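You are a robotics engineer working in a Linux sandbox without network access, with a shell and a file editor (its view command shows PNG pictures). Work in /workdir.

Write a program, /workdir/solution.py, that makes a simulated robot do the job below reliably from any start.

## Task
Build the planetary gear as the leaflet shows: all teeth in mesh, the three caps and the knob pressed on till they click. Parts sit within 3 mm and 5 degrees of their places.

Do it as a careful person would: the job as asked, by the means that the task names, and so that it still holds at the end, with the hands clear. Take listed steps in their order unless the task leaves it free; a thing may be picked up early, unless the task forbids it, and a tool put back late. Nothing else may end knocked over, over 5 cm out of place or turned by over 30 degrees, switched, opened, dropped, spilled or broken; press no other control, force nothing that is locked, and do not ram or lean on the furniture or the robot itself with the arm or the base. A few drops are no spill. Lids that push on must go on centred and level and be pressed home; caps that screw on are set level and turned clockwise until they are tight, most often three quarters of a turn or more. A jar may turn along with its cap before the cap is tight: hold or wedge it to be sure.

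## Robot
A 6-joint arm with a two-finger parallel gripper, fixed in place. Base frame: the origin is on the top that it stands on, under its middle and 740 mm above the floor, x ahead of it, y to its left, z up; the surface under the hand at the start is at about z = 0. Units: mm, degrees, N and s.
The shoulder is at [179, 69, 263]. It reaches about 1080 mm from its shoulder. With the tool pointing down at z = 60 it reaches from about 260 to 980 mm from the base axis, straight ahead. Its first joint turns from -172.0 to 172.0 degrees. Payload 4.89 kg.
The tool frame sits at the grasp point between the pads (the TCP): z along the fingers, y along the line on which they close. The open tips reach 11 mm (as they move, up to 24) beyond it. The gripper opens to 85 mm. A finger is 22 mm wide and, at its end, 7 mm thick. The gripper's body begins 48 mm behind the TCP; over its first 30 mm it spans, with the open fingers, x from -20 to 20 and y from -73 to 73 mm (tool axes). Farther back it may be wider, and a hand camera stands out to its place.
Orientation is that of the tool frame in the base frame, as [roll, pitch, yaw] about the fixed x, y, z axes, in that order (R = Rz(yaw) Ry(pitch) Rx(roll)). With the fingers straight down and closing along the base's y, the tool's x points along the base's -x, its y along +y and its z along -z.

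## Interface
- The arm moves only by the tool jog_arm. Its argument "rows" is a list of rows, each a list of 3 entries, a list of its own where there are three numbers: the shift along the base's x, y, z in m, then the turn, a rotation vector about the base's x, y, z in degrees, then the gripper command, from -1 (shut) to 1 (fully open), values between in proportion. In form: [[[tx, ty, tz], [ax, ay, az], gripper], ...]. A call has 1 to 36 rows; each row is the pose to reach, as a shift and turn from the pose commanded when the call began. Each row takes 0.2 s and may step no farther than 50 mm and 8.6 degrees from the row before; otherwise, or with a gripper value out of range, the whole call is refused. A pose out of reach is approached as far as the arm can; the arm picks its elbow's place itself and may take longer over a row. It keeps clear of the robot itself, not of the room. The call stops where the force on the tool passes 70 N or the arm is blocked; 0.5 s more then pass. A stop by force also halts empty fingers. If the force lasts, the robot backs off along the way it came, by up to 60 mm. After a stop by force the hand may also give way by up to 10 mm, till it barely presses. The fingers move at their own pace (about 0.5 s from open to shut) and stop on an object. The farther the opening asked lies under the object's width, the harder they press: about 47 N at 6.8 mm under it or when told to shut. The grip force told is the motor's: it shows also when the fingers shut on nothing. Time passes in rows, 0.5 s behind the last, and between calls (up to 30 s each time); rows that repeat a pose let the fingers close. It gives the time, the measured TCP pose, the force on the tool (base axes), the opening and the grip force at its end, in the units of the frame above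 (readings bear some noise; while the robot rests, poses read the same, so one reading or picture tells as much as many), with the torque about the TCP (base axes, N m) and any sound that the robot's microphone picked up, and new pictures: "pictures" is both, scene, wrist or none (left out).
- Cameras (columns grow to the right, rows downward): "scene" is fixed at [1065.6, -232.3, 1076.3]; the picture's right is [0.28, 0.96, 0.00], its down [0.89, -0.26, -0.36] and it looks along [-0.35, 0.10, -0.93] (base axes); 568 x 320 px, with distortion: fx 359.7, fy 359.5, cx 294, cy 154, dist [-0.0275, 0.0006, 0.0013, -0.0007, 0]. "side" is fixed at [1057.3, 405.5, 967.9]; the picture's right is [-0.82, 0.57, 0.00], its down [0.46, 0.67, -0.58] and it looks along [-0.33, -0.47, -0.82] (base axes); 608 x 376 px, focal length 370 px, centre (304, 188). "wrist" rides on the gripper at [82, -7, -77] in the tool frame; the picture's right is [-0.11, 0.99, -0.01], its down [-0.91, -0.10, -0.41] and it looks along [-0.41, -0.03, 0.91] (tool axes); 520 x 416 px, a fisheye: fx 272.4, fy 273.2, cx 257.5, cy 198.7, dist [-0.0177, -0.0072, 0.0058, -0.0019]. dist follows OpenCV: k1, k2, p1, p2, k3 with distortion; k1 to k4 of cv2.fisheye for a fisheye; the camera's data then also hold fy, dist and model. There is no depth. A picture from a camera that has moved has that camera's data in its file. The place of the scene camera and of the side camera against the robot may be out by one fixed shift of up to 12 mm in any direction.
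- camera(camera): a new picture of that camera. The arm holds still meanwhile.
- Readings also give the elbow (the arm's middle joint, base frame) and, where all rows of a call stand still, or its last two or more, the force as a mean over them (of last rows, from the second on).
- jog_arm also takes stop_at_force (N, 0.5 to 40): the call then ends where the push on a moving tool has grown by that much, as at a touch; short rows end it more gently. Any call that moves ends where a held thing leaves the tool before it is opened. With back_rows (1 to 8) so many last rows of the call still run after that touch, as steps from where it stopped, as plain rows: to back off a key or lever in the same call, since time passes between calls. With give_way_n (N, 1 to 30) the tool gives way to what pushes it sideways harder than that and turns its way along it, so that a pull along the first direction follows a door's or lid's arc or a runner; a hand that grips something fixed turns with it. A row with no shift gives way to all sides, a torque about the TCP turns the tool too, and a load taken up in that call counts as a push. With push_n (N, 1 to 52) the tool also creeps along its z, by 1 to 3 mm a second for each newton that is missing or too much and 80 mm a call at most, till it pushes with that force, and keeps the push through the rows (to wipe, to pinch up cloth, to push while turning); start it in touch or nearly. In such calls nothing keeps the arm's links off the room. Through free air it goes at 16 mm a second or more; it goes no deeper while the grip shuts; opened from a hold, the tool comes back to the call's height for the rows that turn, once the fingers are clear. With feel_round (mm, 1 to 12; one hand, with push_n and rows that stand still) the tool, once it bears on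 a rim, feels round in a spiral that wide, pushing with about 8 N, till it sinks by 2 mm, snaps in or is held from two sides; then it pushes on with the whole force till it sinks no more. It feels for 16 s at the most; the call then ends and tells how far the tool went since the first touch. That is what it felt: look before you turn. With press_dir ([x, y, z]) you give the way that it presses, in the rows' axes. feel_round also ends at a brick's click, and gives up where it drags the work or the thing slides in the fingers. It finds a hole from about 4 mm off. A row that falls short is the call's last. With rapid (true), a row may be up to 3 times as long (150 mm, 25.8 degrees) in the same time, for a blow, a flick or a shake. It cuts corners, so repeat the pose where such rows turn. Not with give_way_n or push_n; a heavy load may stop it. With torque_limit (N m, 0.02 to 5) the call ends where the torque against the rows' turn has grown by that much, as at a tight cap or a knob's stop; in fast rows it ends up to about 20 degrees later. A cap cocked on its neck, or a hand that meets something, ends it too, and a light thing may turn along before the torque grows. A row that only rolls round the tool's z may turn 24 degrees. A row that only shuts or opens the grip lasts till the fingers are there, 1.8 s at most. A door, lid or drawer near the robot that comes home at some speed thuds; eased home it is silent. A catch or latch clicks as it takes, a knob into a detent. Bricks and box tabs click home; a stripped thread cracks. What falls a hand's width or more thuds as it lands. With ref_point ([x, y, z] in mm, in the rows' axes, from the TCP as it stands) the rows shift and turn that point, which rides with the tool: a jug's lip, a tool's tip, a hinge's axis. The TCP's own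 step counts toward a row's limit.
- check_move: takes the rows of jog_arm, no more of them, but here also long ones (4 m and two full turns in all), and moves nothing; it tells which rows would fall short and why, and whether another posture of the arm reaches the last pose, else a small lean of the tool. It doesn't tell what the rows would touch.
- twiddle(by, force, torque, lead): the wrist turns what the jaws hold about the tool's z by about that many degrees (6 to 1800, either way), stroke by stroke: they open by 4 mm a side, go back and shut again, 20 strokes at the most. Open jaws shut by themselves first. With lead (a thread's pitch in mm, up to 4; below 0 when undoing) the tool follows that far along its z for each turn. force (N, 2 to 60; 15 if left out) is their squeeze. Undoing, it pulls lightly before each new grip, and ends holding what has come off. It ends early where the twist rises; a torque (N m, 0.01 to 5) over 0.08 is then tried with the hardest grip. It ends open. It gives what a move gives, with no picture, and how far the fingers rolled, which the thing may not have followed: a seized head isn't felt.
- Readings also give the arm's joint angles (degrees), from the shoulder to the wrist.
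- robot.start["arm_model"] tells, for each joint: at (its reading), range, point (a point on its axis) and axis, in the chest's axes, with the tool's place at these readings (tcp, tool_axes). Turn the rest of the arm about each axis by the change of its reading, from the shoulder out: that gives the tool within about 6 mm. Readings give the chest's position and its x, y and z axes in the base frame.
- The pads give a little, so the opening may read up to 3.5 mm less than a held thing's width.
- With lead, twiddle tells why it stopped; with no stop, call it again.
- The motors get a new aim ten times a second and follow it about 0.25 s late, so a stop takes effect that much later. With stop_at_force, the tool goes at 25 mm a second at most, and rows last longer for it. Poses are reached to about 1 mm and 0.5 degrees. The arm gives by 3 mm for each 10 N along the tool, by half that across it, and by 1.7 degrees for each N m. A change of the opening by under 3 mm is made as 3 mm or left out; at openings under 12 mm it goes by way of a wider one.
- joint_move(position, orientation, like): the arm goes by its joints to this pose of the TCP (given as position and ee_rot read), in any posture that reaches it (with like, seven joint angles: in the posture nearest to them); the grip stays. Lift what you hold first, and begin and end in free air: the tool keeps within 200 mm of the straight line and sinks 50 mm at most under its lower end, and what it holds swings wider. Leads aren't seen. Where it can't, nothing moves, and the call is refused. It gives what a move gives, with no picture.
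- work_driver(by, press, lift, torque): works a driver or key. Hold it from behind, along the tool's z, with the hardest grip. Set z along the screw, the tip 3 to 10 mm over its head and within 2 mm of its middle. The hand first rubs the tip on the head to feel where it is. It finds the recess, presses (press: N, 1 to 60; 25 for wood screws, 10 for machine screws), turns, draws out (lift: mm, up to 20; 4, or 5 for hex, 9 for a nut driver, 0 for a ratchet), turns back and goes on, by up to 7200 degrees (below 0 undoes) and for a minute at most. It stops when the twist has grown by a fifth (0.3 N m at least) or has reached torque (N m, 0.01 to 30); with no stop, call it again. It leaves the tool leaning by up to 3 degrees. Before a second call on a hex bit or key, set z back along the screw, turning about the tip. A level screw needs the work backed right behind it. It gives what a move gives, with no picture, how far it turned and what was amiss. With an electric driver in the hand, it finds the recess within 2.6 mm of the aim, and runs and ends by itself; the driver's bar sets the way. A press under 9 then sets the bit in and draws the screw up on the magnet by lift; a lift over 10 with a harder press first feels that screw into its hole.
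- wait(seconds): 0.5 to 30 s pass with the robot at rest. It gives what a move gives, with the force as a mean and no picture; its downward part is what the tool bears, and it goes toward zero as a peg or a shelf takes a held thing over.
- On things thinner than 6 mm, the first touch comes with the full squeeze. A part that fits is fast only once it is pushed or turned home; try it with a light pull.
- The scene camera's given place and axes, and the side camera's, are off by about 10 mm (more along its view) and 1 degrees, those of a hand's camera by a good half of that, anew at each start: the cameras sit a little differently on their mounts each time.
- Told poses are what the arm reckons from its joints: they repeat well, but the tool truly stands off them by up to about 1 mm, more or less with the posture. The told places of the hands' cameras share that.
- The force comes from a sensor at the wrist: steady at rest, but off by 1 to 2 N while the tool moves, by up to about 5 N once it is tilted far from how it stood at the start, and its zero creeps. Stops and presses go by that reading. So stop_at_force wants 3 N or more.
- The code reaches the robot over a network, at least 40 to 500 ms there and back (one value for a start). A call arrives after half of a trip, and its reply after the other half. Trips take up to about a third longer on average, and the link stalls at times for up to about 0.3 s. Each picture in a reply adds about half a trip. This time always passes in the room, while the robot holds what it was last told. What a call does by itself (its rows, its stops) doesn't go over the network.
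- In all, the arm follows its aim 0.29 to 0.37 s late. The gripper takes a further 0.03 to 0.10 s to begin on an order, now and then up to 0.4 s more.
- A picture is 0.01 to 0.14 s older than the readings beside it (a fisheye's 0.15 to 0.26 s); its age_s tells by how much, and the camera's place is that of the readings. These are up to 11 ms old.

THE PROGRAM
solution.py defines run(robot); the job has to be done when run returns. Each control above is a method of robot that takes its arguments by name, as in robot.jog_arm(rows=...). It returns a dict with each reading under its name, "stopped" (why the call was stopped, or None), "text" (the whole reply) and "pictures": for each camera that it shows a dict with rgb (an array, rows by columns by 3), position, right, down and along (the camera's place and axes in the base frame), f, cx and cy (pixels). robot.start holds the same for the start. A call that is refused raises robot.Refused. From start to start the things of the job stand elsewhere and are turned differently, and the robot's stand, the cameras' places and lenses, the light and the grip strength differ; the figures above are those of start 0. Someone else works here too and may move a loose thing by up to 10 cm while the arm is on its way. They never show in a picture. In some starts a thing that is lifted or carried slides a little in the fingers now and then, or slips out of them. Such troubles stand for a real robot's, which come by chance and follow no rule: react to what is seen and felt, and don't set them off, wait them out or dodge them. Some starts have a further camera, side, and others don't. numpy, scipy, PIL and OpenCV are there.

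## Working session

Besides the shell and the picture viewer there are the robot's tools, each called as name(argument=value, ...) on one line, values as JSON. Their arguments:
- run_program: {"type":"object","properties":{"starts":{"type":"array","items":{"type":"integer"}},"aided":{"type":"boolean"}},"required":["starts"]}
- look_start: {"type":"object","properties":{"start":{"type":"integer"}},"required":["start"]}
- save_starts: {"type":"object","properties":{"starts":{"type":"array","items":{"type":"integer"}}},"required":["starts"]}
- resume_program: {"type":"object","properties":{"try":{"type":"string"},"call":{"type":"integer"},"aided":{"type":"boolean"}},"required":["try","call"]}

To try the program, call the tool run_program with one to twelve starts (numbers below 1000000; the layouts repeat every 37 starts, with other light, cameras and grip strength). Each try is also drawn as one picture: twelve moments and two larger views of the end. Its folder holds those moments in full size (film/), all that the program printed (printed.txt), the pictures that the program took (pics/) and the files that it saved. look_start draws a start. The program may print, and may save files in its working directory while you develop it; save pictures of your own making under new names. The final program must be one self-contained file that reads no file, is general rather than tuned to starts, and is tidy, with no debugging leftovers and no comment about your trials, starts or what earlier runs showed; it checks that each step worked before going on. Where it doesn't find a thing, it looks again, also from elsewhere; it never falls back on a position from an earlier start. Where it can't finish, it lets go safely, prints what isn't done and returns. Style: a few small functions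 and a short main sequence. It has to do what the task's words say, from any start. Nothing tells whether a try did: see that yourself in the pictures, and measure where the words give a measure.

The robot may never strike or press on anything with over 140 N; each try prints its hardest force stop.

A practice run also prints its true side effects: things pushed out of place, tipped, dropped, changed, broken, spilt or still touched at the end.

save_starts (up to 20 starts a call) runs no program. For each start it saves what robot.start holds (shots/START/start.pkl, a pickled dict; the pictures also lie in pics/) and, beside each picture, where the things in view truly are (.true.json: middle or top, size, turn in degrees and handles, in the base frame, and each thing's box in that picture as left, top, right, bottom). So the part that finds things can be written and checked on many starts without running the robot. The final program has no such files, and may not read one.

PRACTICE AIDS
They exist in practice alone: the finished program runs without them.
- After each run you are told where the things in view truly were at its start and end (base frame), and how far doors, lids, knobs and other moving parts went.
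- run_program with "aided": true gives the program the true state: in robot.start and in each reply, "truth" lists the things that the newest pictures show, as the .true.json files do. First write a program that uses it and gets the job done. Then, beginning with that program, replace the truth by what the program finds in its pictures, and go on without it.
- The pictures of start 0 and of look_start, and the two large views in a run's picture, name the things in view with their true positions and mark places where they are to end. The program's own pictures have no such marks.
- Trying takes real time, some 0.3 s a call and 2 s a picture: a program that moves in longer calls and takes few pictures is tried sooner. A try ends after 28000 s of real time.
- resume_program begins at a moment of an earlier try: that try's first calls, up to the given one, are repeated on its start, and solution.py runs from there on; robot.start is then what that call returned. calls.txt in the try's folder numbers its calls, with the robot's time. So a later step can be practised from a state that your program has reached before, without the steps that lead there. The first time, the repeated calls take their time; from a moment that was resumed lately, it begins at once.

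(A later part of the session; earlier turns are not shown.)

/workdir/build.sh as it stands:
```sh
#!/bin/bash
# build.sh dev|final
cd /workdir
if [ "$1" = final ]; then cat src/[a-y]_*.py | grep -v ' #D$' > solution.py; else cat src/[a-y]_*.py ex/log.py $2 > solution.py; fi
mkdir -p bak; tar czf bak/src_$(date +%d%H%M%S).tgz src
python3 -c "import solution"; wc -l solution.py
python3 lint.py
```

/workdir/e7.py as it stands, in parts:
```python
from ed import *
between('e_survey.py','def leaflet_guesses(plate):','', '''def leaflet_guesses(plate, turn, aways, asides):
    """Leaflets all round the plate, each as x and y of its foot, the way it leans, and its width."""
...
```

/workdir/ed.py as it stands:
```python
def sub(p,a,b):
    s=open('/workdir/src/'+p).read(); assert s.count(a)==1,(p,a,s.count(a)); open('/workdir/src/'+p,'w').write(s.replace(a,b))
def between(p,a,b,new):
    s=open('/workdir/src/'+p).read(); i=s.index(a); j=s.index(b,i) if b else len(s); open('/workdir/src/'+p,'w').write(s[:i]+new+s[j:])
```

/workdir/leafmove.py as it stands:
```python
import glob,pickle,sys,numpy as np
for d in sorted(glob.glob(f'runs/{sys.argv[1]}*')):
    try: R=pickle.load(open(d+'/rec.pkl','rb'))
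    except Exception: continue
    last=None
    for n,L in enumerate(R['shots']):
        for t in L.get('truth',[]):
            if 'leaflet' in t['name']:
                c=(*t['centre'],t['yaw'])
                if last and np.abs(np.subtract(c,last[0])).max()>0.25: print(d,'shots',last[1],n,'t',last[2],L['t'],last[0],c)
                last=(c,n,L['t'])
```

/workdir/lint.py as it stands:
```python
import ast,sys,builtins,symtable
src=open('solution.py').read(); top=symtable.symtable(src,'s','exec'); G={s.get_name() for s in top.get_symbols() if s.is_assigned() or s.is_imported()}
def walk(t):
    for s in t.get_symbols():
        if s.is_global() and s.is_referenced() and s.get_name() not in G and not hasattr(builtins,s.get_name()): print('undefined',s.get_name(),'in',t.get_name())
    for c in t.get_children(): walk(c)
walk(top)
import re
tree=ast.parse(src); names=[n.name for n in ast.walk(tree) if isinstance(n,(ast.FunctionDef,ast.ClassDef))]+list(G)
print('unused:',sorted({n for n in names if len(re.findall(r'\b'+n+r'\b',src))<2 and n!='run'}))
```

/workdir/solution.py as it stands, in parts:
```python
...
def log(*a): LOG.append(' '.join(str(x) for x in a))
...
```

```bash
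cd /workdir && for d in runs/033_*; do echo $d; grep -E "leaflet hint|^plate|real match|PRESS" $d/log.txt | cut -c1-190; done; python3 leafmove.py 033; ./build.sh final; awk 'length>120' solution.py | wc -l; cp solution.py final_034.py; diff final_030.py solution.py
```

```text
runs/033_start114
  real match 0.20085313754473444
plate guess [649.55 -57.76] 0.5 (606.59,-4.89,8.68) yaw 87.4 tilt 0.0
leaflet hint [638.18  97.34  77.1 ] -0.28 [522.55 108.88  69.46 392.11]
leaflet hint [515.9  122.59  92.  ] -0.25 [625.43  68.54  75.59 368.98]
leaflet hint [794.45  41.07  74.68] -0.27 [668.46 130.15  47.09 453.9 ]
leaflet hint [ 755.61 -223.16  316.36] -0.36 [ 643.47 -309.22  318.28  318.3 ]
leaflet hint [796.59  -4.89   0.  ] -0.25 [723.45 101.45  58.85 393.33]
leaflet hint [740.94 129.46  45.  ] -0.31 [589.6  123.24  66.9  434.39]
leaflet hint [606.59 185.11  90.  ] -0.45 [800.48  84.59  76.41 193.07]
leaflet hint [472.24 129.46 135.  ] -0.3 [355.76 124.53  72.23 437.77]
leaflet hint [416.59  -4.89 180.  ] -0.19 [ 509.04 -192.67  181.76  437.  ]
leaflet hint [ 472.24 -139.24  225.  ] -0.28 [ 545.38 -232.61  310.6   411.48]
leaflet hint [ 606.59 -194.89  270.  ] -0.33 [ 857.62 -251.33  356.89  390.43]
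leaflet hint [ 740.94 -139.24  315.  ] -0.33 [ 652.11 -267.93  319.49  367.74]
  real match 0.24491427114812825
plate guess [ 356.81 -388.23] 0.5 (335.95,-355.81,14.69) yaw 87.5 tilt 0.0
leaflet hint [ 541.11 -471.15  268.55] -0.74 [ 530.12 -462.09  267.49  437.14]
plate (346.25,-366.47,4.40) yaw -92.2 tilt 0.0 0.9713960789707767 [-3.91  3.23  1.91 -0.44 -0.65 -0.19] [0.25 0.28 0.31 0.18 0.28 0.27] 0.023810823317595164
  real match 0.48102793837967833
plate guess [ 540. -260.] 0.48102793837967833 (547.16,-299.59,1.80) yaw 87.6 tilt 0.0
leaflet hint [ 541.04 -471.42  268.54] -0.74 [ 526.23 -460.06  267.75  440.98]
plate (541.29,-291.33,9.60) yaw -92.8 tilt 0.0 1.06776225521958 [-1.05  3.46 -4.36 -0.34 -1.09  0.27] [0.5  0.58 0.58 0.55 0.54 0.57] 0.39999679897332535
runs/033_start117
  real match 0.1746421847548326
plate guess [  9.59 635.74] 0.5 (12.15,575.62,12.22) yaw 4.8 tilt 0.0
leaflet hint [ 99.3  702.22 119.53] -0.3 [128.63 781.33  35.68 425.95]
leaflet hint [221.14 829.09   8.39] -0.3 [208.16 720.01  13.16 451.43]
leaflet hint [-112.54  921.37   94.01] -0.29 [ 51.85 859.27 113.4  391.45]
leaflet hint [148.42 764.05  34.28] -0.31 [210.24 806.49   5.26 398.  ]
leaflet hint [202.15 575.62   0.  ] -0.29 [223.89 696.     9.95 434.35]
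leaflet hint [146.5  709.97  45.  ] -0.29 [203.02 726.57  14.12 434.64]
leaflet hint [ 12.15 765.62  90.  ] -0.33 [312.88 765.75  17.14 388.28]
leaflet hint [-122.2   709.97  135.  ] -0.3 [ 44.24 705.97 126.76 448.27]
leaflet hint [-177.85  575.62  180.  ] -0.3 [-242.18  545.21  150.24  395.79]
leaflet hint [-122.2   441.27  225.  ] -0.24 [-121.49  566.65  205.67  310.93]
leaflet hint [ 12.15 385.62 270.  ] -0.34 [409.27 574.98   6.25 397.87]
leaflet hint [146.5  441.27 315.  ] -0.27 [227.5  681.46  13.34 344.17]
  real match 0.17495140327726075
plate guess [393.08 417.01] 0.5 (435.99,474.42,5.89) yaw 8.9 tilt 0.0
leaflet hint [338.66  84.07 282.41] -0.46 [634.23  35.53 354.63 323.89]
leaflet hint [144.85 690.52 147.39] -0.35 [152.17 513.52 175.11 356.92]
leaflet hint [196.61 520.04 184.75] -0.43 [155.52 674.26 148.54 337.56]
leaflet hint [559.07 377.39   1.41] -0.26 [452.9   73.11 279.72 286.49]
leaflet hint [625.99 474.42   0.  ] -0.28 [595.56 735.54  12.06 331.94]
leaflet hint [570.34 608.77  45.  ] -0.47 [224.57 824.73 141.97 161.54]
leaflet hint [435.99 664.42  90.  ] -0.41 [172.   693.22 144.81 337.35]
leaflet hint [301.64 608.77 135.  ] -0.43 [160.11 697.86 142.34 328.9 ]
leaflet hint [245.99 474.42 180.  ] -0.32 [185.46 688.68 144.32 424.01]
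leaflet hint [301.64 340.07 225.  ] -0.41 [170.   686.55 142.13 240.28]
leaflet hint [435.99 284.42 270.  ] -0.36 [610.67 178.66   0.4  371.43]
leaflet hint [570.34 340.07 315.  ] -0.31 [357.03 129.86 277.01 403.4 ]
  real match 0.6586348648700014
plate guess [230. 570.] 0.6586348648700014 (215.65,583.48,12.68) yaw 4.9 tilt 0.0
leaflet hint [394.86 568.42   7.12] -0.76 [400.99 591.63   6.6  407.01]
plate (215.11,581.25,5.80) yaw 5.1 tilt 0.0 1.0670834826422544 [ 3.3  -2.53 -4.62  0.01 -0.11 -0.24] [0.68 0.7  0.69 0.6  0.71 0.67] 0.4014242111884174
runs/033_start135
  real match 0.16141902411186046
plate guess [614.68 -25.2 ] 0.5 (628.41,24.93,11.99) yaw -0.2 tilt 0.0
leaflet hint [ 443.03 -230.72  252.82] -0.27 [ 609.23 -298.48  244.08  437.93]
leaflet hint [ 798.74 -171.84  376.82] -0.25 [ 840.04 -164.67  356.77  417.27]
leaflet hint [ 648.69 -229.14  294.66] -0.27 [ 610.65 -269.72  271.34  421.51]
leaflet hint [ 642.69 -211.64  286.52] -0.28 [ 714.29 -276.4   266.54  411.07]
leaflet hint [818.41  24.93   0.  ] -0.29 [781.65 207.77  54.97 265.63]
leaflet hint [762.76 159.28  45.  ] -0.26 [729.93 278.99  36.77 396.8 ]
leaflet hint [628.41 214.93  90.  ] -0.29 [581.73 225.16  62.77 409.15]
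leaflet hint [494.06 159.28 135.  ] -0.26 [536.44 213.35  61.34 364.77]
leaflet hint [438.41  24.93 180.  ] -0.33 [ 392.06 -196.86  213.78  367.  ]
leaflet hint [ 494.06 -109.42  225.  ] -0.27 [ 603.93 -213.53  282.41  420.04]
leaflet hint [ 628.41 -165.07  270.  ] -0.27 [ 630.35 -181.36  254.32  400.98]
leaflet hint [ 762.76 -109.42  315.  ] -0.28 [ 656.76 -259.    262.24  448.93]
  real match 0.18499415180589052
plate guess [ 329.93 -362.58] 0.5 (313.00,-358.72,3.21) yaw 2.3 tilt 0.0
leaflet hint [ 514.84 -439.59  270.48] -0.75 [ 510.66 -446.89  271.55  415.27]
plate (326.45,-364.32,2.60) yaw 93.8 tilt 0.0 0.8870966687355502 [ 1.31  5.4   8.67  0.21 -0.02 -2.49] [0.17 0.15 0.18 0.12 0.15 0.19] 0.021068495795283502
  real match 0.7057407133983955
plate guess [ 510. -230.] 0.7057407133983955 (508.92,-243.72,-0.73) yaw -0.1 tilt 0.0
leaflet hint [ 526.64 -429.81  271.38] -0.75 [ 510.8  -447.49  271.4   415.21]
plate (503.75,-246.18,5.43) yaw -89.8 tilt 0.0 0.9777160704467499 [ 3.83  2.55  4.12 -0.39 -0.46 -0.33] [0.73 0.71 0.75 0.67 0.78 0.71] 0.40041151564535804
runs/033_start45
  real match 0.22963071289661915
plate guess [691.04 439.42] 0.5 (666.72,429.06,5.06) yaw 87.9 tilt 0.0
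leaflet hint [546.2  217.79 177.73] -0.3 [625.94 252.92 204.46 433.19]
leaflet hint [762.2  144.91 263.33] -0.34 [847.22 117.11 306.26 384.63]
leaflet hint [786.05 378.18 335.38] -0.36 [781.98 458.96  -2.31 408.06]
leaflet hint [458.55 606.97 167.59] -0.33 [620.87 784.49  93.85 302.64]
leaflet hint [856.72 429.06   0.  ] -0.35 [796.91 362.47  -5.15 365.07]
leaflet hint [801.07 563.41  45.  ] -0.36 [744.49 751.93  92.12 277.36]
leaflet hint [666.72 619.06  90.  ] -0.41 [393.12 748.95 176.21 313.35]
leaflet hint [532.37 563.41 135.  ] -0.36 [670.36 775.83  93.58 294.3 ]
leaflet hint [476.72 429.06 180.  ] -0.37 [564.79 269.69 178.3  429.11]
leaflet hint [532.37 294.71 225.  ] -0.32 [624.8  258.33 204.15 400.83]
leaflet hint [666.72 239.06 270.  ] -0.36 [714.44 132.32 298.85 338.97]
leaflet hint [801.07 294.71 315.  ] -0.34 [799.67 353.11 352.82 395.23]
  real match 0.21887751382597415
plate guess [724.57  -0.78] 0.5 (686.77,29.63,6.78) yaw 88.4 tilt 0.0
leaflet hint [545.81 213.68 177.59] -0.77 [555.09 229.11 177.14 382.5 ]
plate (670.80,29.08,21.48) yaw -90.5 tilt 0.0 1.032912442821992 [ 10.67  10.43 -26.74  -0.65  -1.61   1.88] [0.18 0.14 0.13 0.05 0.11 0.06] 0.0321052201736419
  real match 0.7025662257937105
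plate guess [760. 220.] 0.7025662257937105 (742.08,226.51,3.72) yaw 88.1 tilt 0.0
leaflet hint [550.46 220.97 178.73] -0.77 [556.47 230.38 177.24 384.39]
plate (745.15,225.08,3.16) yaw 178.0 tilt 0.0 1.0522074406759394 [ 4.5  -1.85 -4.99  0.03 -0.04  0.07] [0.71 0.77 0.75 0.74 0.76 0.73] 0.4352993953651489
1455 solution.py
unused: []
0
578c578
< def leaflet_guesses(plate):
---
> def leaflet_guesses(plate, turn, aways, asides):
581c581
<             for way, away, aside in product(range(0, 360, 9), range(110, 330, 20), range(-150, 151, 25))]
---
>             for way, away, aside in product(range(0, 360, turn), aways, asides)]
584,585c584,585
< def match_leaflet(views, guesses, level):
<     """Improves the likeliest guesses until the leaflet's print fits the pictures."""
---
> def match_leaflet(view, guesses, level):
>     """Fits the leaflet's print to the picture from the likeliest guesses; a mismatch of -1 is a perfect fit."""
590c590
<     def mismatch(leaflet, views=views):
---
>     def mismatch(leaflet):
592,598c592,596
<         total = 0
<         for view in views:
<             rgb, shown = view.colours(apply(frame((x, y, level), (0, 0, way)), face * width))
<             if shown.mean() > 0.2:
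<                 light = rgb.mean(2)[shown]
<                 total += np.cov(light, ink[shown])[0, 1] / (light.std() + 1) / ink[shown].std() * shown.mean()
<         return total
---
>         rgb, shown = view.colours(apply(frame((x, y, level), (0, 0, way)), face * width))
>         if shown.mean() < 0.2:
>             return 0
>         light = rgb.mean(2)[shown]
>         return np.cov(light, ink[shown])[0, 1] / (light.std() + 1) / ink[shown].std() * shown.mean()
600,601c598,599
<     likeliest = sorted(guesses, key=lambda leaflet: mismatch(leaflet, views[:1]))[:8]
<     return by_cost(descend(mismatch, guess, (12, 12, 4, 20)) for guess in likeliest)[0]
---
>     fits = [descend(mismatch, guess, (12, 12, 4, 20)) for guess in sorted(guesses, key=mismatch)[:12]]
>     return min(fits, key=lambda fit: fit[0])
745c743
<         self.opening, self.clicked, self.misses = OPEN, False, []
---
>         self.opening, self.clicked, self.misses, self.knocks = OPEN, False, [], 0
836a835,836
>         if self.knocks > 1:
>             raise Trouble("the arm keeps meeting something that it has not seen")
839,840c839,842
<             lost = len(self.load) and not self.holding()
<             raise Trouble("the part slipped out of the fingers" if lost else "the arm found no clear way")
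---
>             if len(self.load) and not self.holding():
>                 raise Trouble("the part slipped out of the fingers")
>             self.knocks += bool(path and self.stopped)
>             raise Trouble("the arm found no clear way")
882,886c884,895
<         arm.rise(360 - arm.pose[2, 3])
<         views = self.find_plate()
<         leaflet = match_leaflet(views, leaflet_guesses(self.plate), self.level)
<         self.fence_leaflet(leaflet, margin=18)
<         self.measure_plate(views[-1])
---
> 
>     def survey(self):
>         """Finds and measures the plate and the leaflet, and notes the parts that lie about."""
>         self.arm.rise(360 - self.arm.pose[2, 3])
>         for views in self.plate_sightings():
>             with suppress(Trouble):
>                 leaflet, close = self.find_leaflet(views)
>                 self.fence_leaflet(leaflet, margin=18)
>                 self.measure_plate(views[-1])
>                 break
>         else:
>             raise Trouble("the base plate and its leaflet are not in sight")
888,889c897,898
<         close = arm.look_at(apply(self.leaflet, (65, 0, 110)), 290, -10, yaw_of(self.leaflet))
<         self.fence_leaflet(match_leaflet([close], [leaflet], self.level), margin=5)
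---
>         close.remount(self.arm.mount_error)
>         self.fence_leaflet(match_leaflet(close, [leaflet], self.level)[1], margin=5)
894c903,904
<     def find_plate(self):
---
>     def plate_sightings(self):
>         """Takes each thing that looks like the plate for it in turn, and gives the views that led there."""
902,905c912,927
<                     if match > 0.4:
<                         return views + [view]
<             arm.look_at((*polar(600, way), 0), 420, -10)
<         raise Trouble("the base plate is not in sight")
---
>                     if match > 0.35:
>                         yield views + [view]
>             with suppress(Trouble):
>                 arm.look_at((*polar(600, way), 0), 420, -10)
> 
>     def find_leaflet(self, views):
>         """The leaflet and a close view of it; looks where the far views hint at it, then all round the plate."""
>         guesses = leaflet_guesses(self.plate, 9, range(110, 330, 20), range(-150, 151, 25))
>         hints = by_cost(match_leaflet(view, guesses, self.level) for view in views)
>         for *foot, way, _ in hints + leaflet_guesses(self.plate, 45, [190], [0]):
>             with suppress(Trouble):
>                 close = self.arm.look_at((*(foot + polar(65, way)), self.level + 110), 290, -10, way)
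>                 mismatch, leaflet = match_leaflet(close, guesses, self.level)
>                 if mismatch < -0.6:
>                     return leaflet, close
>         raise Trouble("the leaflet is not in sight")
919c941
<         arm, facing = self.arm, yaw_of(self.arm.pose) + 180
---
>         arm, facing = self.arm, yaw_of(first.tool) + 180
924,925c946,947
<             self.plate, self.scale, arm.mount_error = calibrate(views, self.plate, self.scale)
<         self.shapes, self.level = kit_shapes(self.scale), self.plate[2, 3] - 11.5 * self.scale
---
>             self.plate, self.scale, mount_error = calibrate(views, self.plate, self.scale)
>         self.shapes = kit_shapes(self.scale)
929c951,952
<             raise Trouble("the base plate could not be measured")
---
>             raise Trouble("the base plate's axles do not show")
>         arm.mount_error, self.level = mount_error, self.plate[2, 3] - 11.5 * self.scale
1423c1446
<     arm, todo = Arm(robot), list(STEPS)
---
>     bench, todo = Bench(Arm(robot)), list(STEPS)
1425c1448
<         bench = Bench(arm)
---
>         bench.survey()
1432c1455
<     arm.rise(60)
---
>     bench.arm.rise(60)
```

```bash
cd /workdir && python3 - <<'EOF'
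from ed import *
sub('e_survey.py','if shown.mean() < 0.2:','if shown.mean() < 0.2 or not 340 < width < 500:')
EOF
./build.sh final; awk 'length>120' solution.py | wc -l; grep -n "340 < width" solution.py; grep -c "log(" solution.py; grep -n "log(" solution.py; cp solution.py final_034.py
```

```text
1455 solution.py
unused: []
0
593:        if shown.mean() < 0.2 or not 340 < width < 500:
3
553:        light = np.log(rgb.mean(2) + 5)
554:        tint = cv2.blur(np.log((rgb.max(2) + 5) / (rgb.min(2) + 5)), (11, 11))
647:    before, after, near = np.log(old.max(2) + 20), np.log(new.max(2) + 20), np.ones((5, 5))
```

run_program(starts=[147,148,149,150,151,152,153,154,155,156,157,158])

```text
start 147: the program ran to its end; ended at 473 s after 300 calls; force stops 0; side effects: none; picture: runs/034_start147/film.png
truly, at the start (base frame, mm): ring gear middle [380.0, 60.0, 0.0], turned 62.0 degrees; planet gear middle [594.0, -367.0, 6.0], turned -178.0 degrees; planet gear middle [665.0, -485.0, 6.0], turned 66.0 degrees; planet gear middle [521.0, -315.0, 6.0], turned -67.0 degrees; sun gear middle [284.0, -257.0, 28.0], turned -30.0 degrees; planet carrier middle [918.0, -415.0, -2.0], turned -101.0 degrees; axle cap middle [391.0, -108.0, 1.0], turned 19.0 degrees; axle cap middle [637.0, -27.0, 1.0], turned 158.0 degrees; axle cap middle [350.0, -198.0, 1.0], turned -126.0 degrees; drive knob middle [751.0, -163.0, 5.0], turned -164.0 degrees
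truly, at the end (base frame, mm): ring gear middle [552.0, -145.0, 13.0], turned 41.0 degrees; planet gear middle [510.0, -137.0, 19.0], turned 157.0 degrees; planet gear middle [566.0, -186.0, 19.0], turned -180.0 degrees; planet gear middle [580.0, -112.0, 19.0], turned -59.0 degrees; sun gear middle [552.0, -145.0, 41.0], turned 6.0 degrees; planet carrier middle [556.0, -155.0, 38.0], turned -160.0 degrees; axle cap middle [510.0, -137.0, 53.0], turned 13.0 degrees; axle cap middle [580.0, -112.0, 53.0], turned 148.0 degrees; axle cap middle [566.0, -185.0, 53.0], turned -124.0 degrees; drive knob middle [552.0, -145.0, 80.0], turned -164.0 degrees; gear leaflet middle [675.0, 125.0, 123.0], turned -41.0 degrees
The planetary gear is built.

start 148: the program ran to its end; ended at 593 s after 332 calls; force stops 0; side effects: none; picture: runs/034_start148/film.png
truly, at the start (base frame, mm): ring gear middle [602.0, -367.0, 7.0], turned 136.0 degrees; planet gear middle [665.0, 136.0, 12.0], turned -172.0 degrees; planet gear middle [748.0, 91.0, 12.0], turned -109.0 degrees; planet gear middle [748.0, 312.0, 12.0], turned 110.0 degrees; sun gear middle [839.0, 28.0, 32.0], turned 37.0 degrees; planet carrier middle [606.0, 334.0, 5.0], turned 49.0 degrees; axle cap middle [818.0, -100.0, 7.0], turned -146.0 degrees; axle cap middle [571.0, -173.0, 7.0], turned -103.0 degrees; axle cap middle [645.0, -206.0, 7.0], turned 154.0 degrees; drive knob middle [524.0, 62.0, 11.0], turned -47.0 degrees
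truly, at the end (base frame, mm): ring gear middle [649.0, -65.0, 18.0], turned -177.0 degrees; planet gear middle [664.0, -100.0, 24.0], turned 138.0 degrees; planet gear middle [610.0, -61.0, 24.0], turned -125.0 degrees; planet gear middle [672.0, -33.0, 24.0], turned 67.0 degrees; sun gear middle [649.0, -65.0, 44.0], turned 39.0 degrees; planet carrier middle [655.0, -57.0, 41.0], turned -35.0 degrees; axle cap middle [671.0, -33.0, 54.0], turned -135.0 degrees; axle cap middle [610.0, -61.0, 54.0], turned -22.0 degrees; axle cap middle [665.0, -100.0, 54.0], turned -169.0 degrees; drive knob middle [649.0, -65.0, 78.0], turned -72.0 degrees; gear leaflet middle [365.0, 20.0, 143.0], turned 84.0 degrees
Going on with the planet: the planet seems to have moved.
The planetary gear is built.

start 149: the program ran to its end; ended at 572 s after 338 calls; force stops 0; side effects: none; picture: runs/034_start149/film.png
truly, at the start (base frame, mm): ring gear middle [683.0, -172.0, 0.0], turned 49.0 degrees; planet gear middle [805.0, 622.0, 6.0], turned -87.0 degrees; planet gear middle [783.0, 319.0, 6.0], turned 43.0 degrees; planet gear middle [626.0, 331.0, 6.0], turned 61.0 degrees; sun gear middle [686.0, 33.0, 26.0], turned -141.0 degrees; planet carrier middle [674.0, 509.0, -2.0], turned 21.0 degrees; axle cap middle [899.0, 239.0, 1.0], turned -138.0 degrees; axle cap middle [761.0, 51.0, 1.0], turned -52.0 degrees; axle cap middle [872.0, 54.0, 1.0], turned -90.0 degrees; drive knob middle [910.0, 557.0, 5.0], turned -106.0 degrees
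truly, at the end (base frame, mm): ring gear middle [746.0, 187.0, 12.0], turned 88.0 degrees; planet gear middle [769.0, 220.0, 17.0], turned 111.0 degrees; planet gear middle [707.0, 190.0, 17.0], turned -10.0 degrees; planet gear middle [764.0, 151.0, 17.0], turned -58.0 degrees; sun gear middle [747.0, 187.0, 38.0], turned -133.0 degrees; planet carrier middle [752.0, 196.0, 36.0], turned -34.0 degrees; axle cap middle [764.0, 151.0, 49.0], turned -69.0 degrees; axle cap middle [707.0, 190.0, 49.0], turned -145.0 degrees; axle cap middle [769.0, 220.0, 49.0], turned 58.0 degrees; drive knob middle [747.0, 187.0, 74.0], turned -29.0 degrees; gear leaflet middle [461.0, 272.0, 124.0], turned 83.0 degrees
Going on with the planet: the planet seems to have moved.
The planetary gear is built.

start 150: the program ran to its end; ended at 517 s after 323 calls; force stops 0; side effects: none; picture: runs/034_start150/film.png
truly, at the start (base frame, mm): ring gear middle [766.0, -301.0, 1.0], turned 164.0 degrees; planet gear middle [82.0, -249.0, 6.0], turned -26.0 degrees; planet gear middle [931.0, -199.0, 6.0], turned 50.0 degrees; planet gear middle [336.0, -147.0, 6.0], turned 142.0 degrees; sun gear middle [538.0, -48.0, 26.0], turned 41.0 degrees; planet carrier middle [341.0, -6.0, -1.0], turned -111.0 degrees; axle cap middle [855.0, -155.0, 2.0], turned -76.0 degrees; axle cap middle [233.0, -228.0, 2.0], turned -85.0 degrees; axle cap middle [665.0, -204.0, 2.0], turned 98.0 degrees; drive knob middle [540.0, -345.0, 6.0], turned 100.0 degrees
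truly, at the end (base frame, mm): ring gear middle [515.0, -224.0, 12.0], turned -164.0 degrees; planet gear middle [484.0, -201.0, 18.0], turned 12.0 degrees; planet gear middle [550.0, -209.0, 18.0], turned -35.0 degrees; planet gear middle [510.0, -262.0, 18.0], turned -180.0 degrees; sun gear middle [515.0, -224.0, 37.0], turned 39.0 degrees; planet carrier middle [523.0, -221.0, 35.0], turned -67.0 degrees; axle cap middle [484.0, -201.0, 48.0], turned -157.0 degrees; axle cap middle [550.0, -209.0, 48.0], turned 9.0 degrees; axle cap middle [510.0, -262.0, 48.0], turned -26.0 degrees; drive knob middle [515.0, -224.0, 71.0], turned 95.0 degrees; gear leaflet middle [561.0, -509.0, 126.0], turned 173.0 degrees
The planetary gear is built.

start 151: the program ran to its end; ended at 657 s after 362 calls; force stops 0; side effects: none; picture: runs/034_start151/film.png
truly, at the start (base frame, mm): ring gear middle [876.0, -349.0, 4.0], turned -177.0 degrees; planet gear middle [447.0, -419.0, 10.0], turned 6.0 degrees; planet gear middle [408.0, -234.0, 10.0], turned 36.0 degrees; planet gear middle [359.0, -389.0, 10.0], turned 53.0 degrees; sun gear middle [585.0, -433.0, 33.0], turned 155.0 degrees; planet carrier middle [259.0, -232.0, 2.0], turned -1.0 degrees; axle cap middle [729.0, 0.0, 5.0], turned 112.0 degrees; axle cap middle [742.0, -344.0, 5.0], turned 24.0 degrees; axle cap middle [594.0, -144.0, 5.0], turned 146.0 degrees; drive knob middle [494.0, -103.0, 9.0], turned 123.0 degrees
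truly, at the end (base frame, mm): ring gear middle [541.0, -292.0, 17.0], turned 154.0 degrees; planet gear middle [579.0, -271.0, 23.0], turned 58.0 degrees; planet gear middle [539.0, -334.0, 23.0], turned 130.0 degrees; planet gear middle [505.0, -268.0, 23.0], turned 107.0 degrees; sun gear middle [541.0, -291.0, 46.0], turned 139.0 degrees; planet carrier middle [532.0, -285.0, 43.0], turned 58.0 degrees; axle cap middle [505.0, -268.0, 57.0], turned 34.0 degrees; axle cap middle [579.0, -271.0, 57.0], turned 129.0 degrees; axle cap middle [539.0, -334.0, 57.0], turned 24.0 degrees; drive knob middle [541.0, -291.0, 84.0], turned 100.0 degrees; gear leaflet middle [530.0, -570.0, 136.0], turned 178.0 degrees
Going on with the planet: the part slipped out of the fingers.
Going on with the planet: the planet seems to have moved.
The planetary gear is built.

start 152: the program ran to its end; ended at 571 s after 323 calls; force stops 0; side effects: none; picture: runs/034_start152/film.png
truly, at the start (base frame, mm): ring gear middle [580.0, -540.0, 7.0], turned 175.0 degrees; planet gear middle [783.0, -203.0, 14.0], turned 47.0 degrees; planet gear middle [723.0, 159.0, 14.0], turned 15.0 degrees; planet gear middle [830.0, -24.0, 14.0], turned 54.0 degrees; sun gear middle [864.0, -323.0, 36.0], turned 150.0 degrees; planet carrier middle [539.0, 47.0, 5.0], turned 108.0 degrees; axle cap middle [525.0, -310.0, 8.0], turned 3.0 degrees; axle cap middle [684.0, -324.0, 8.0], turned -153.0 degrees; axle cap middle [567.0, -327.0, 8.0], turned -11.0 degrees; drive knob middle [717.0, 40.0, 12.0], turned 101.0 degrees; gear leaflet middle [370.0, -155.0, 122.0], turned 90.0 degrees
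truly, at the end (base frame, mm): ring gear middle [655.0, -174.0, 20.0], turned -15.0 degrees; planet gear middle [613.0, -175.0, 26.0], turned 25.0 degrees; planet gear middle [676.0, -136.0, 26.0], turned 75.0 degrees; planet gear middle [679.0, -211.0, 26.0], turned 25.0 degrees; sun gear middle [656.0, -174.0, 48.0], turned 165.0 degrees; planet carrier middle [646.0, -174.0, 46.0], turned 91.0 degrees; axle cap middle [677.0, -137.0, 60.0], turned 139.0 degrees; axle cap middle [613.0, -175.0, 60.0], turned 120.0 degrees; axle cap middle [678.0, -211.0, 60.0], turned -27.0 degrees; drive knob middle [656.0, -174.0, 86.0], turned 70.0 degrees; gear leaflet middle [370.0, -155.0, 122.0], turned 90.0 degrees
The planetary gear is built.

start 153: the program ran to its end; ended at 511 s after 304 calls; force stops 0; side effects: none; picture: runs/034_start153/film.png
truly, at the start (base frame, mm): ring gear middle [836.0, -252.0, -3.0], turned -79.0 degrees; planet gear middle [549.0, -359.0, 3.0], turned 23.0 degrees; planet gear middle [508.0, -78.0, 3.0], turned 133.0 degrees; planet gear middle [273.0, -268.0, 3.0], turned -50.0 degrees; sun gear middle [433.0, -238.0, 24.0], turned -68.0 degrees; planet carrier middle [420.0, 8.0, -5.0], turned -79.0 degrees; axle cap middle [885.0, -33.0, -2.0], turned -139.0 degrees; axle cap middle [618.0, -389.0, -2.0], turned -21.0 degrees; axle cap middle [296.0, -452.0, -2.0], turned 133.0 degrees; drive knob middle [728.0, -115.0, 2.0], turned -62.0 degrees
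truly, at the end (base frame, mm): ring gear middle [582.0, -236.0, 9.0], turned -102.0 degrees; planet gear middle [585.0, -276.0, 15.0], turned 47.0 degrees; planet gear middle [615.0, -213.0, 15.0], turned 70.0 degrees; planet gear middle [545.0, -219.0, 15.0], turned -74.0 degrees; sun gear middle [582.0, -236.0, 36.0], turned -69.0 degrees; planet carrier middle [590.0, -230.0, 33.0], turned -55.0 degrees; axle cap middle [545.0, -219.0, 47.0], turned -42.0 degrees; axle cap middle [585.0, -276.0, 47.0], turned -16.0 degrees; axle cap middle [615.0, -213.0, 47.0], turned 125.0 degrees; drive knob middle [582.0, -236.0, 72.0], turned -79.0 degrees; gear leaflet middle [607.0, -513.0, 125.0], turned -175.0 degrees
The planetary gear is built.

start 154: the program ran to its end; ended at 496 s after 309 calls; force stops 0; side effects: none; picture: runs/034_start154/film.png
truly, at the start (base frame, mm): ring gear middle [271.0, 826.0, 2.0], turned -14.0 degrees; planet gear middle [89.0, 157.0, 8.0], turned -128.0 degrees; planet gear middle [59.0, 589.0, 8.0], turned 106.0 degrees; planet gear middle [26.0, 366.0, 8.0], turned 122.0 degrees; sun gear middle [335.0, 413.0, 30.0], turned -64.0 degrees; planet carrier middle [374.0, 182.0, 0.0], turned -102.0 degrees; axle cap middle [341.0, 611.0, 3.0], turned 126.0 degrees; axle cap middle [213.0, 963.0, 3.0], turned -6.0 degrees; axle cap middle [149.0, 763.0, 3.0], turned -22.0 degrees; drive knob middle [250.0, 279.0, 7.0], turned -167.0 degrees
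truly, at the end (base frame, mm): ring gear middle [215.0, 582.0, 14.0], turned -123.0 degrees; planet gear middle [197.0, 542.0, 21.0], turned -151.0 degrees; planet gear middle [259.0, 585.0, 21.0], turned 115.0 degrees; planet gear middle [191.0, 617.0, 21.0], turned 89.0 degrees; sun gear middle [216.0, 581.0, 43.0], turned -11.0 degrees; planet carrier middle [226.0, 582.0, 40.0], turned -85.0 degrees; axle cap middle [258.0, 585.0, 55.0], turned 83.0 degrees; axle cap middle [197.0, 542.0, 55.0], turned -34.0 degrees; axle cap middle [191.0, 617.0, 55.0], turned 49.0 degrees; drive knob middle [216.0, 581.0, 82.0], turned -146.0 degrees; gear leaflet middle [494.0, 599.0, 126.0], turned -83.0 degrees
The planetary gear is built.

start 155: the program ran to its end; ended at 728 s after 404 calls; force stops 0; side effects: none; picture: runs/034_start155/film.png
truly, at the start (base frame, mm): ring gear middle [427.0, -794.0, 0.0], turned -60.0 degrees; planet gear middle [210.0, -345.0, 5.0], turned 164.0 degrees; planet gear middle [30.0, -608.0, 5.0], turned -37.0 degrees; planet gear middle [58.0, -489.0, 5.0], turned -151.0 degrees; sun gear middle [150.0, -470.0, 25.0], turned 168.0 degrees; planet carrier middle [-23.0, -276.0, -2.0], turned -161.0 degrees; axle cap middle [289.0, -829.0, 0.0], turned -153.0 degrees; axle cap middle [291.0, -723.0, 0.0], turned 20.0 degrees; axle cap middle [345.0, -561.0, 0.0], turned -131.0 degrees; drive knob middle [184.0, -707.0, 5.0], turned -79.0 degrees
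truly, at the end (base frame, mm): ring gear middle [215.0, -591.0, 11.0], turned -75.0 degrees; planet gear middle [204.0, -553.0, 17.0], turned 115.0 degrees; planet gear middle [188.0, -619.0, 17.0], turned 20.0 degrees; planet gear middle [252.0, -601.0, 17.0], turned -149.0 degrees; sun gear middle [215.0, -591.0, 37.0], turned 153.0 degrees; planet carrier middle [225.0, -593.0, 34.0], turned -104.0 degrees; axle cap middle [204.0, -554.0, 47.0], turned -110.0 degrees; axle cap middle [252.0, -601.0, 47.0], turned 143.0 degrees; axle cap middle [188.0, -619.0, 47.0], turned -135.0 degrees; drive knob middle [215.0, -591.0, 71.0], turned -91.0 degrees; gear leaflet middle [30.0, -805.0, 124.0], turned 133.0 degrees
Going on with the cap: the part slipped out of the fingers.
Going on with the cap: the cap has to be stood upright first.
The planetary gear is built.

start 156: the program ran to its end; ended at 533 s after 313 calls; force stops 0; side effects: none; picture: runs/034_start156/film.png
truly, at the start (base frame, mm): ring gear middle [672.0, -12.0, -2.0], turned 174.0 degrees; planet gear middle [668.0, 504.0, 5.0], turned -173.0 degrees; planet gear middle [831.0, 413.0, 5.0], turned 154.0 degrees; planet gear middle [733.0, 417.0, 5.0], turned -98.0 degrees; sun gear middle [847.0, 56.0, 27.0], turned 18.0 degrees; planet carrier middle [908.0, 194.0, -4.0], turned -64.0 degrees; axle cap middle [963.0, 56.0, 0.0], turned 124.0 degrees; axle cap middle [907.0, -26.0, 0.0], turned 103.0 degrees; axle cap middle [825.0, -10.0, 0.0], turned -107.0 degrees; drive knob middle [822.0, 640.0, 4.0], turned -104.0 degrees; gear leaflet middle [469.0, 235.0, 116.0], turned 87.0 degrees
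truly, at the end (base frame, mm): ring gear middle [745.0, 225.0, 11.0], turned 117.0 degrees; planet gear middle [768.0, 261.0, 17.0], turned 115.0 degrees; planet gear middle [765.0, 188.0, 17.0], turned 162.0 degrees; planet gear middle [703.0, 226.0, 17.0], turned -101.0 degrees; sun gear middle [746.0, 225.0, 39.0], turned 19.0 degrees; planet carrier middle [751.0, 234.0, 37.0], turned -32.0 degrees; axle cap middle [765.0, 188.0, 51.0], turned -175.0 degrees; axle cap middle [768.0, 261.0, 51.0], turned -120.0 degrees; axle cap middle [703.0, 226.0, 51.0], turned -151.0 degrees; drive knob middle [746.0, 225.0, 77.0], turned -146.0 degrees; gear leaflet middle [469.0, 235.0, 116.0], turned 87.0 degrees
The planetary gear is built.

start 157: the program ran to its end; ended at 813 s after 430 calls; force stops 0; side effects: none; picture: runs/034_start157/film.png
truly, at the start (base frame, mm): ring gear middle [691.0, -7.0, 2.0], turned 90.0 degrees; planet gear middle [848.0, 583.0, 8.0], turned -150.0 degrees; planet gear middle [883.0, -185.0, 8.0], turned 174.0 degrees; planet gear middle [910.0, 425.0, 8.0], turned 174.0 degrees; sun gear middle [882.0, 93.0, 29.0], turned -49.0 degrees; planet carrier middle [602.0, 618.0, 0.0], turned 172.0 degrees; axle cap middle [915.0, 260.0, 3.0], turned 45.0 degrees; axle cap middle [975.0, -39.0, 3.0], turned -29.0 degrees; axle cap middle [882.0, 371.0, 3.0], turned -126.0 degrees; drive knob middle [949.0, 354.0, 7.0], turned -149.0 degrees; gear leaflet middle [470.0, 256.0, 138.0], turned 85.0 degrees
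truly, at the end (base frame, mm): ring gear middle [748.0, 234.0, 14.0], turned 136.0 degrees; planet gear middle [765.0, 198.0, 20.0], turned -113.0 degrees; planet gear middle [771.0, 267.0, 20.0], turned 128.0 degrees; planet gear middle [708.0, 238.0, 20.0], turned -112.0 degrees; sun gear middle [748.0, 234.0, 41.0], turned -5.0 degrees; planet carrier middle [753.0, 225.0, 38.0], turned -155.0 degrees; axle cap middle [708.0, 238.0, 52.0], turned 179.0 degrees; axle cap middle [770.0, 267.0, 52.0], turned -111.0 degrees; axle cap middle [765.0, 198.0, 52.0], turned -172.0 degrees; drive knob middle [748.0, 234.0, 77.0], turned -78.0 degrees; gear leaflet middle [470.0, 256.0, 138.0], turned 85.0 degrees
Going on with the ring: the part slipped out of the fingers.
Going on with the sun: the sun does not go down on its seat.
Going on with the carrier: the part slipped out of the fingers.
The planetary gear is built.

start 158: the program ran to its end; ended at 561 s after 329 calls; force stops 0; side effects: none; picture: runs/034_start158/film.png
truly, at the start (base frame, mm): ring gear middle [563.0, -372.0, 0.0], turned -152.0 degrees; planet gear middle [775.0, 200.0, 7.0], turned -93.0 degrees; planet gear middle [615.0, 94.0, 7.0], turned 52.0 degrees; planet gear middle [802.0, 309.0, 7.0], turned -5.0 degrees; sun gear middle [817.0, -90.0, 28.0], turned -105.0 degrees; planet carrier middle [583.0, 277.0, -2.0], turned -140.0 degrees; axle cap middle [748.0, -312.0, 1.0], turned -159.0 degrees; axle cap middle [678.0, -218.0, 1.0], turned 10.0 degrees; axle cap middle [869.0, -289.0, 1.0], turned 6.0 degrees; drive knob middle [553.0, 41.0, 5.0], turned -139.0 degrees; gear leaflet middle [398.0, -22.0, 126.0], turned 84.0 degrees
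truly, at the end (base frame, mm): ring gear middle [676.0, -50.0, 13.0], turned -39.0 degrees; planet gear middle [693.0, -87.0, 19.0], turned 142.0 degrees; planet gear middle [634.0, -45.0, 19.0], turned 23.0 degrees; planet gear middle [700.0, -15.0, 19.0], turned -75.0 degrees; sun gear middle [675.0, -49.0, 41.0], turned -85.0 degrees; planet carrier middle [680.0, -59.0, 38.0], turned -156.0 degrees; axle cap middle [693.0, -88.0, 52.0], turned 151.0 degrees; axle cap middle [634.0, -45.0, 52.0], turned 61.0 degrees; axle cap middle [700.0, -15.0, 52.0], turned -14.0 degrees; drive knob middle [675.0, -49.0, 78.0], turned -115.0 degrees; gear leaflet middle [398.0, -22.0, 126.0], turned 84.0 degrees
Going on with the knob: the knob seems to have moved.
The planetary gear is built.
```

```bash
cd /workdir && cmp solution.py final_034.py && echo same && ls runs | tail -14 && cmp runs/034_start157/solution.py solution.py && echo "run 034 used this file"; cat runs/034_start157/printed.txt
```

```text
same
033_start135
033_start45
034_start147
034_start148
034_start149
034_start150
034_start151
034_start152
034_start153
034_start154
034_start155
034_start156
034_start157
034_start158
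run 034 used this file
Going on with the ring: the part slipped out of the fingers.
Going on with the sun: the sun does not go down on its seat.
Going on with the carrier: the part slipped out of the fingers.
The planetary gear is built.
```

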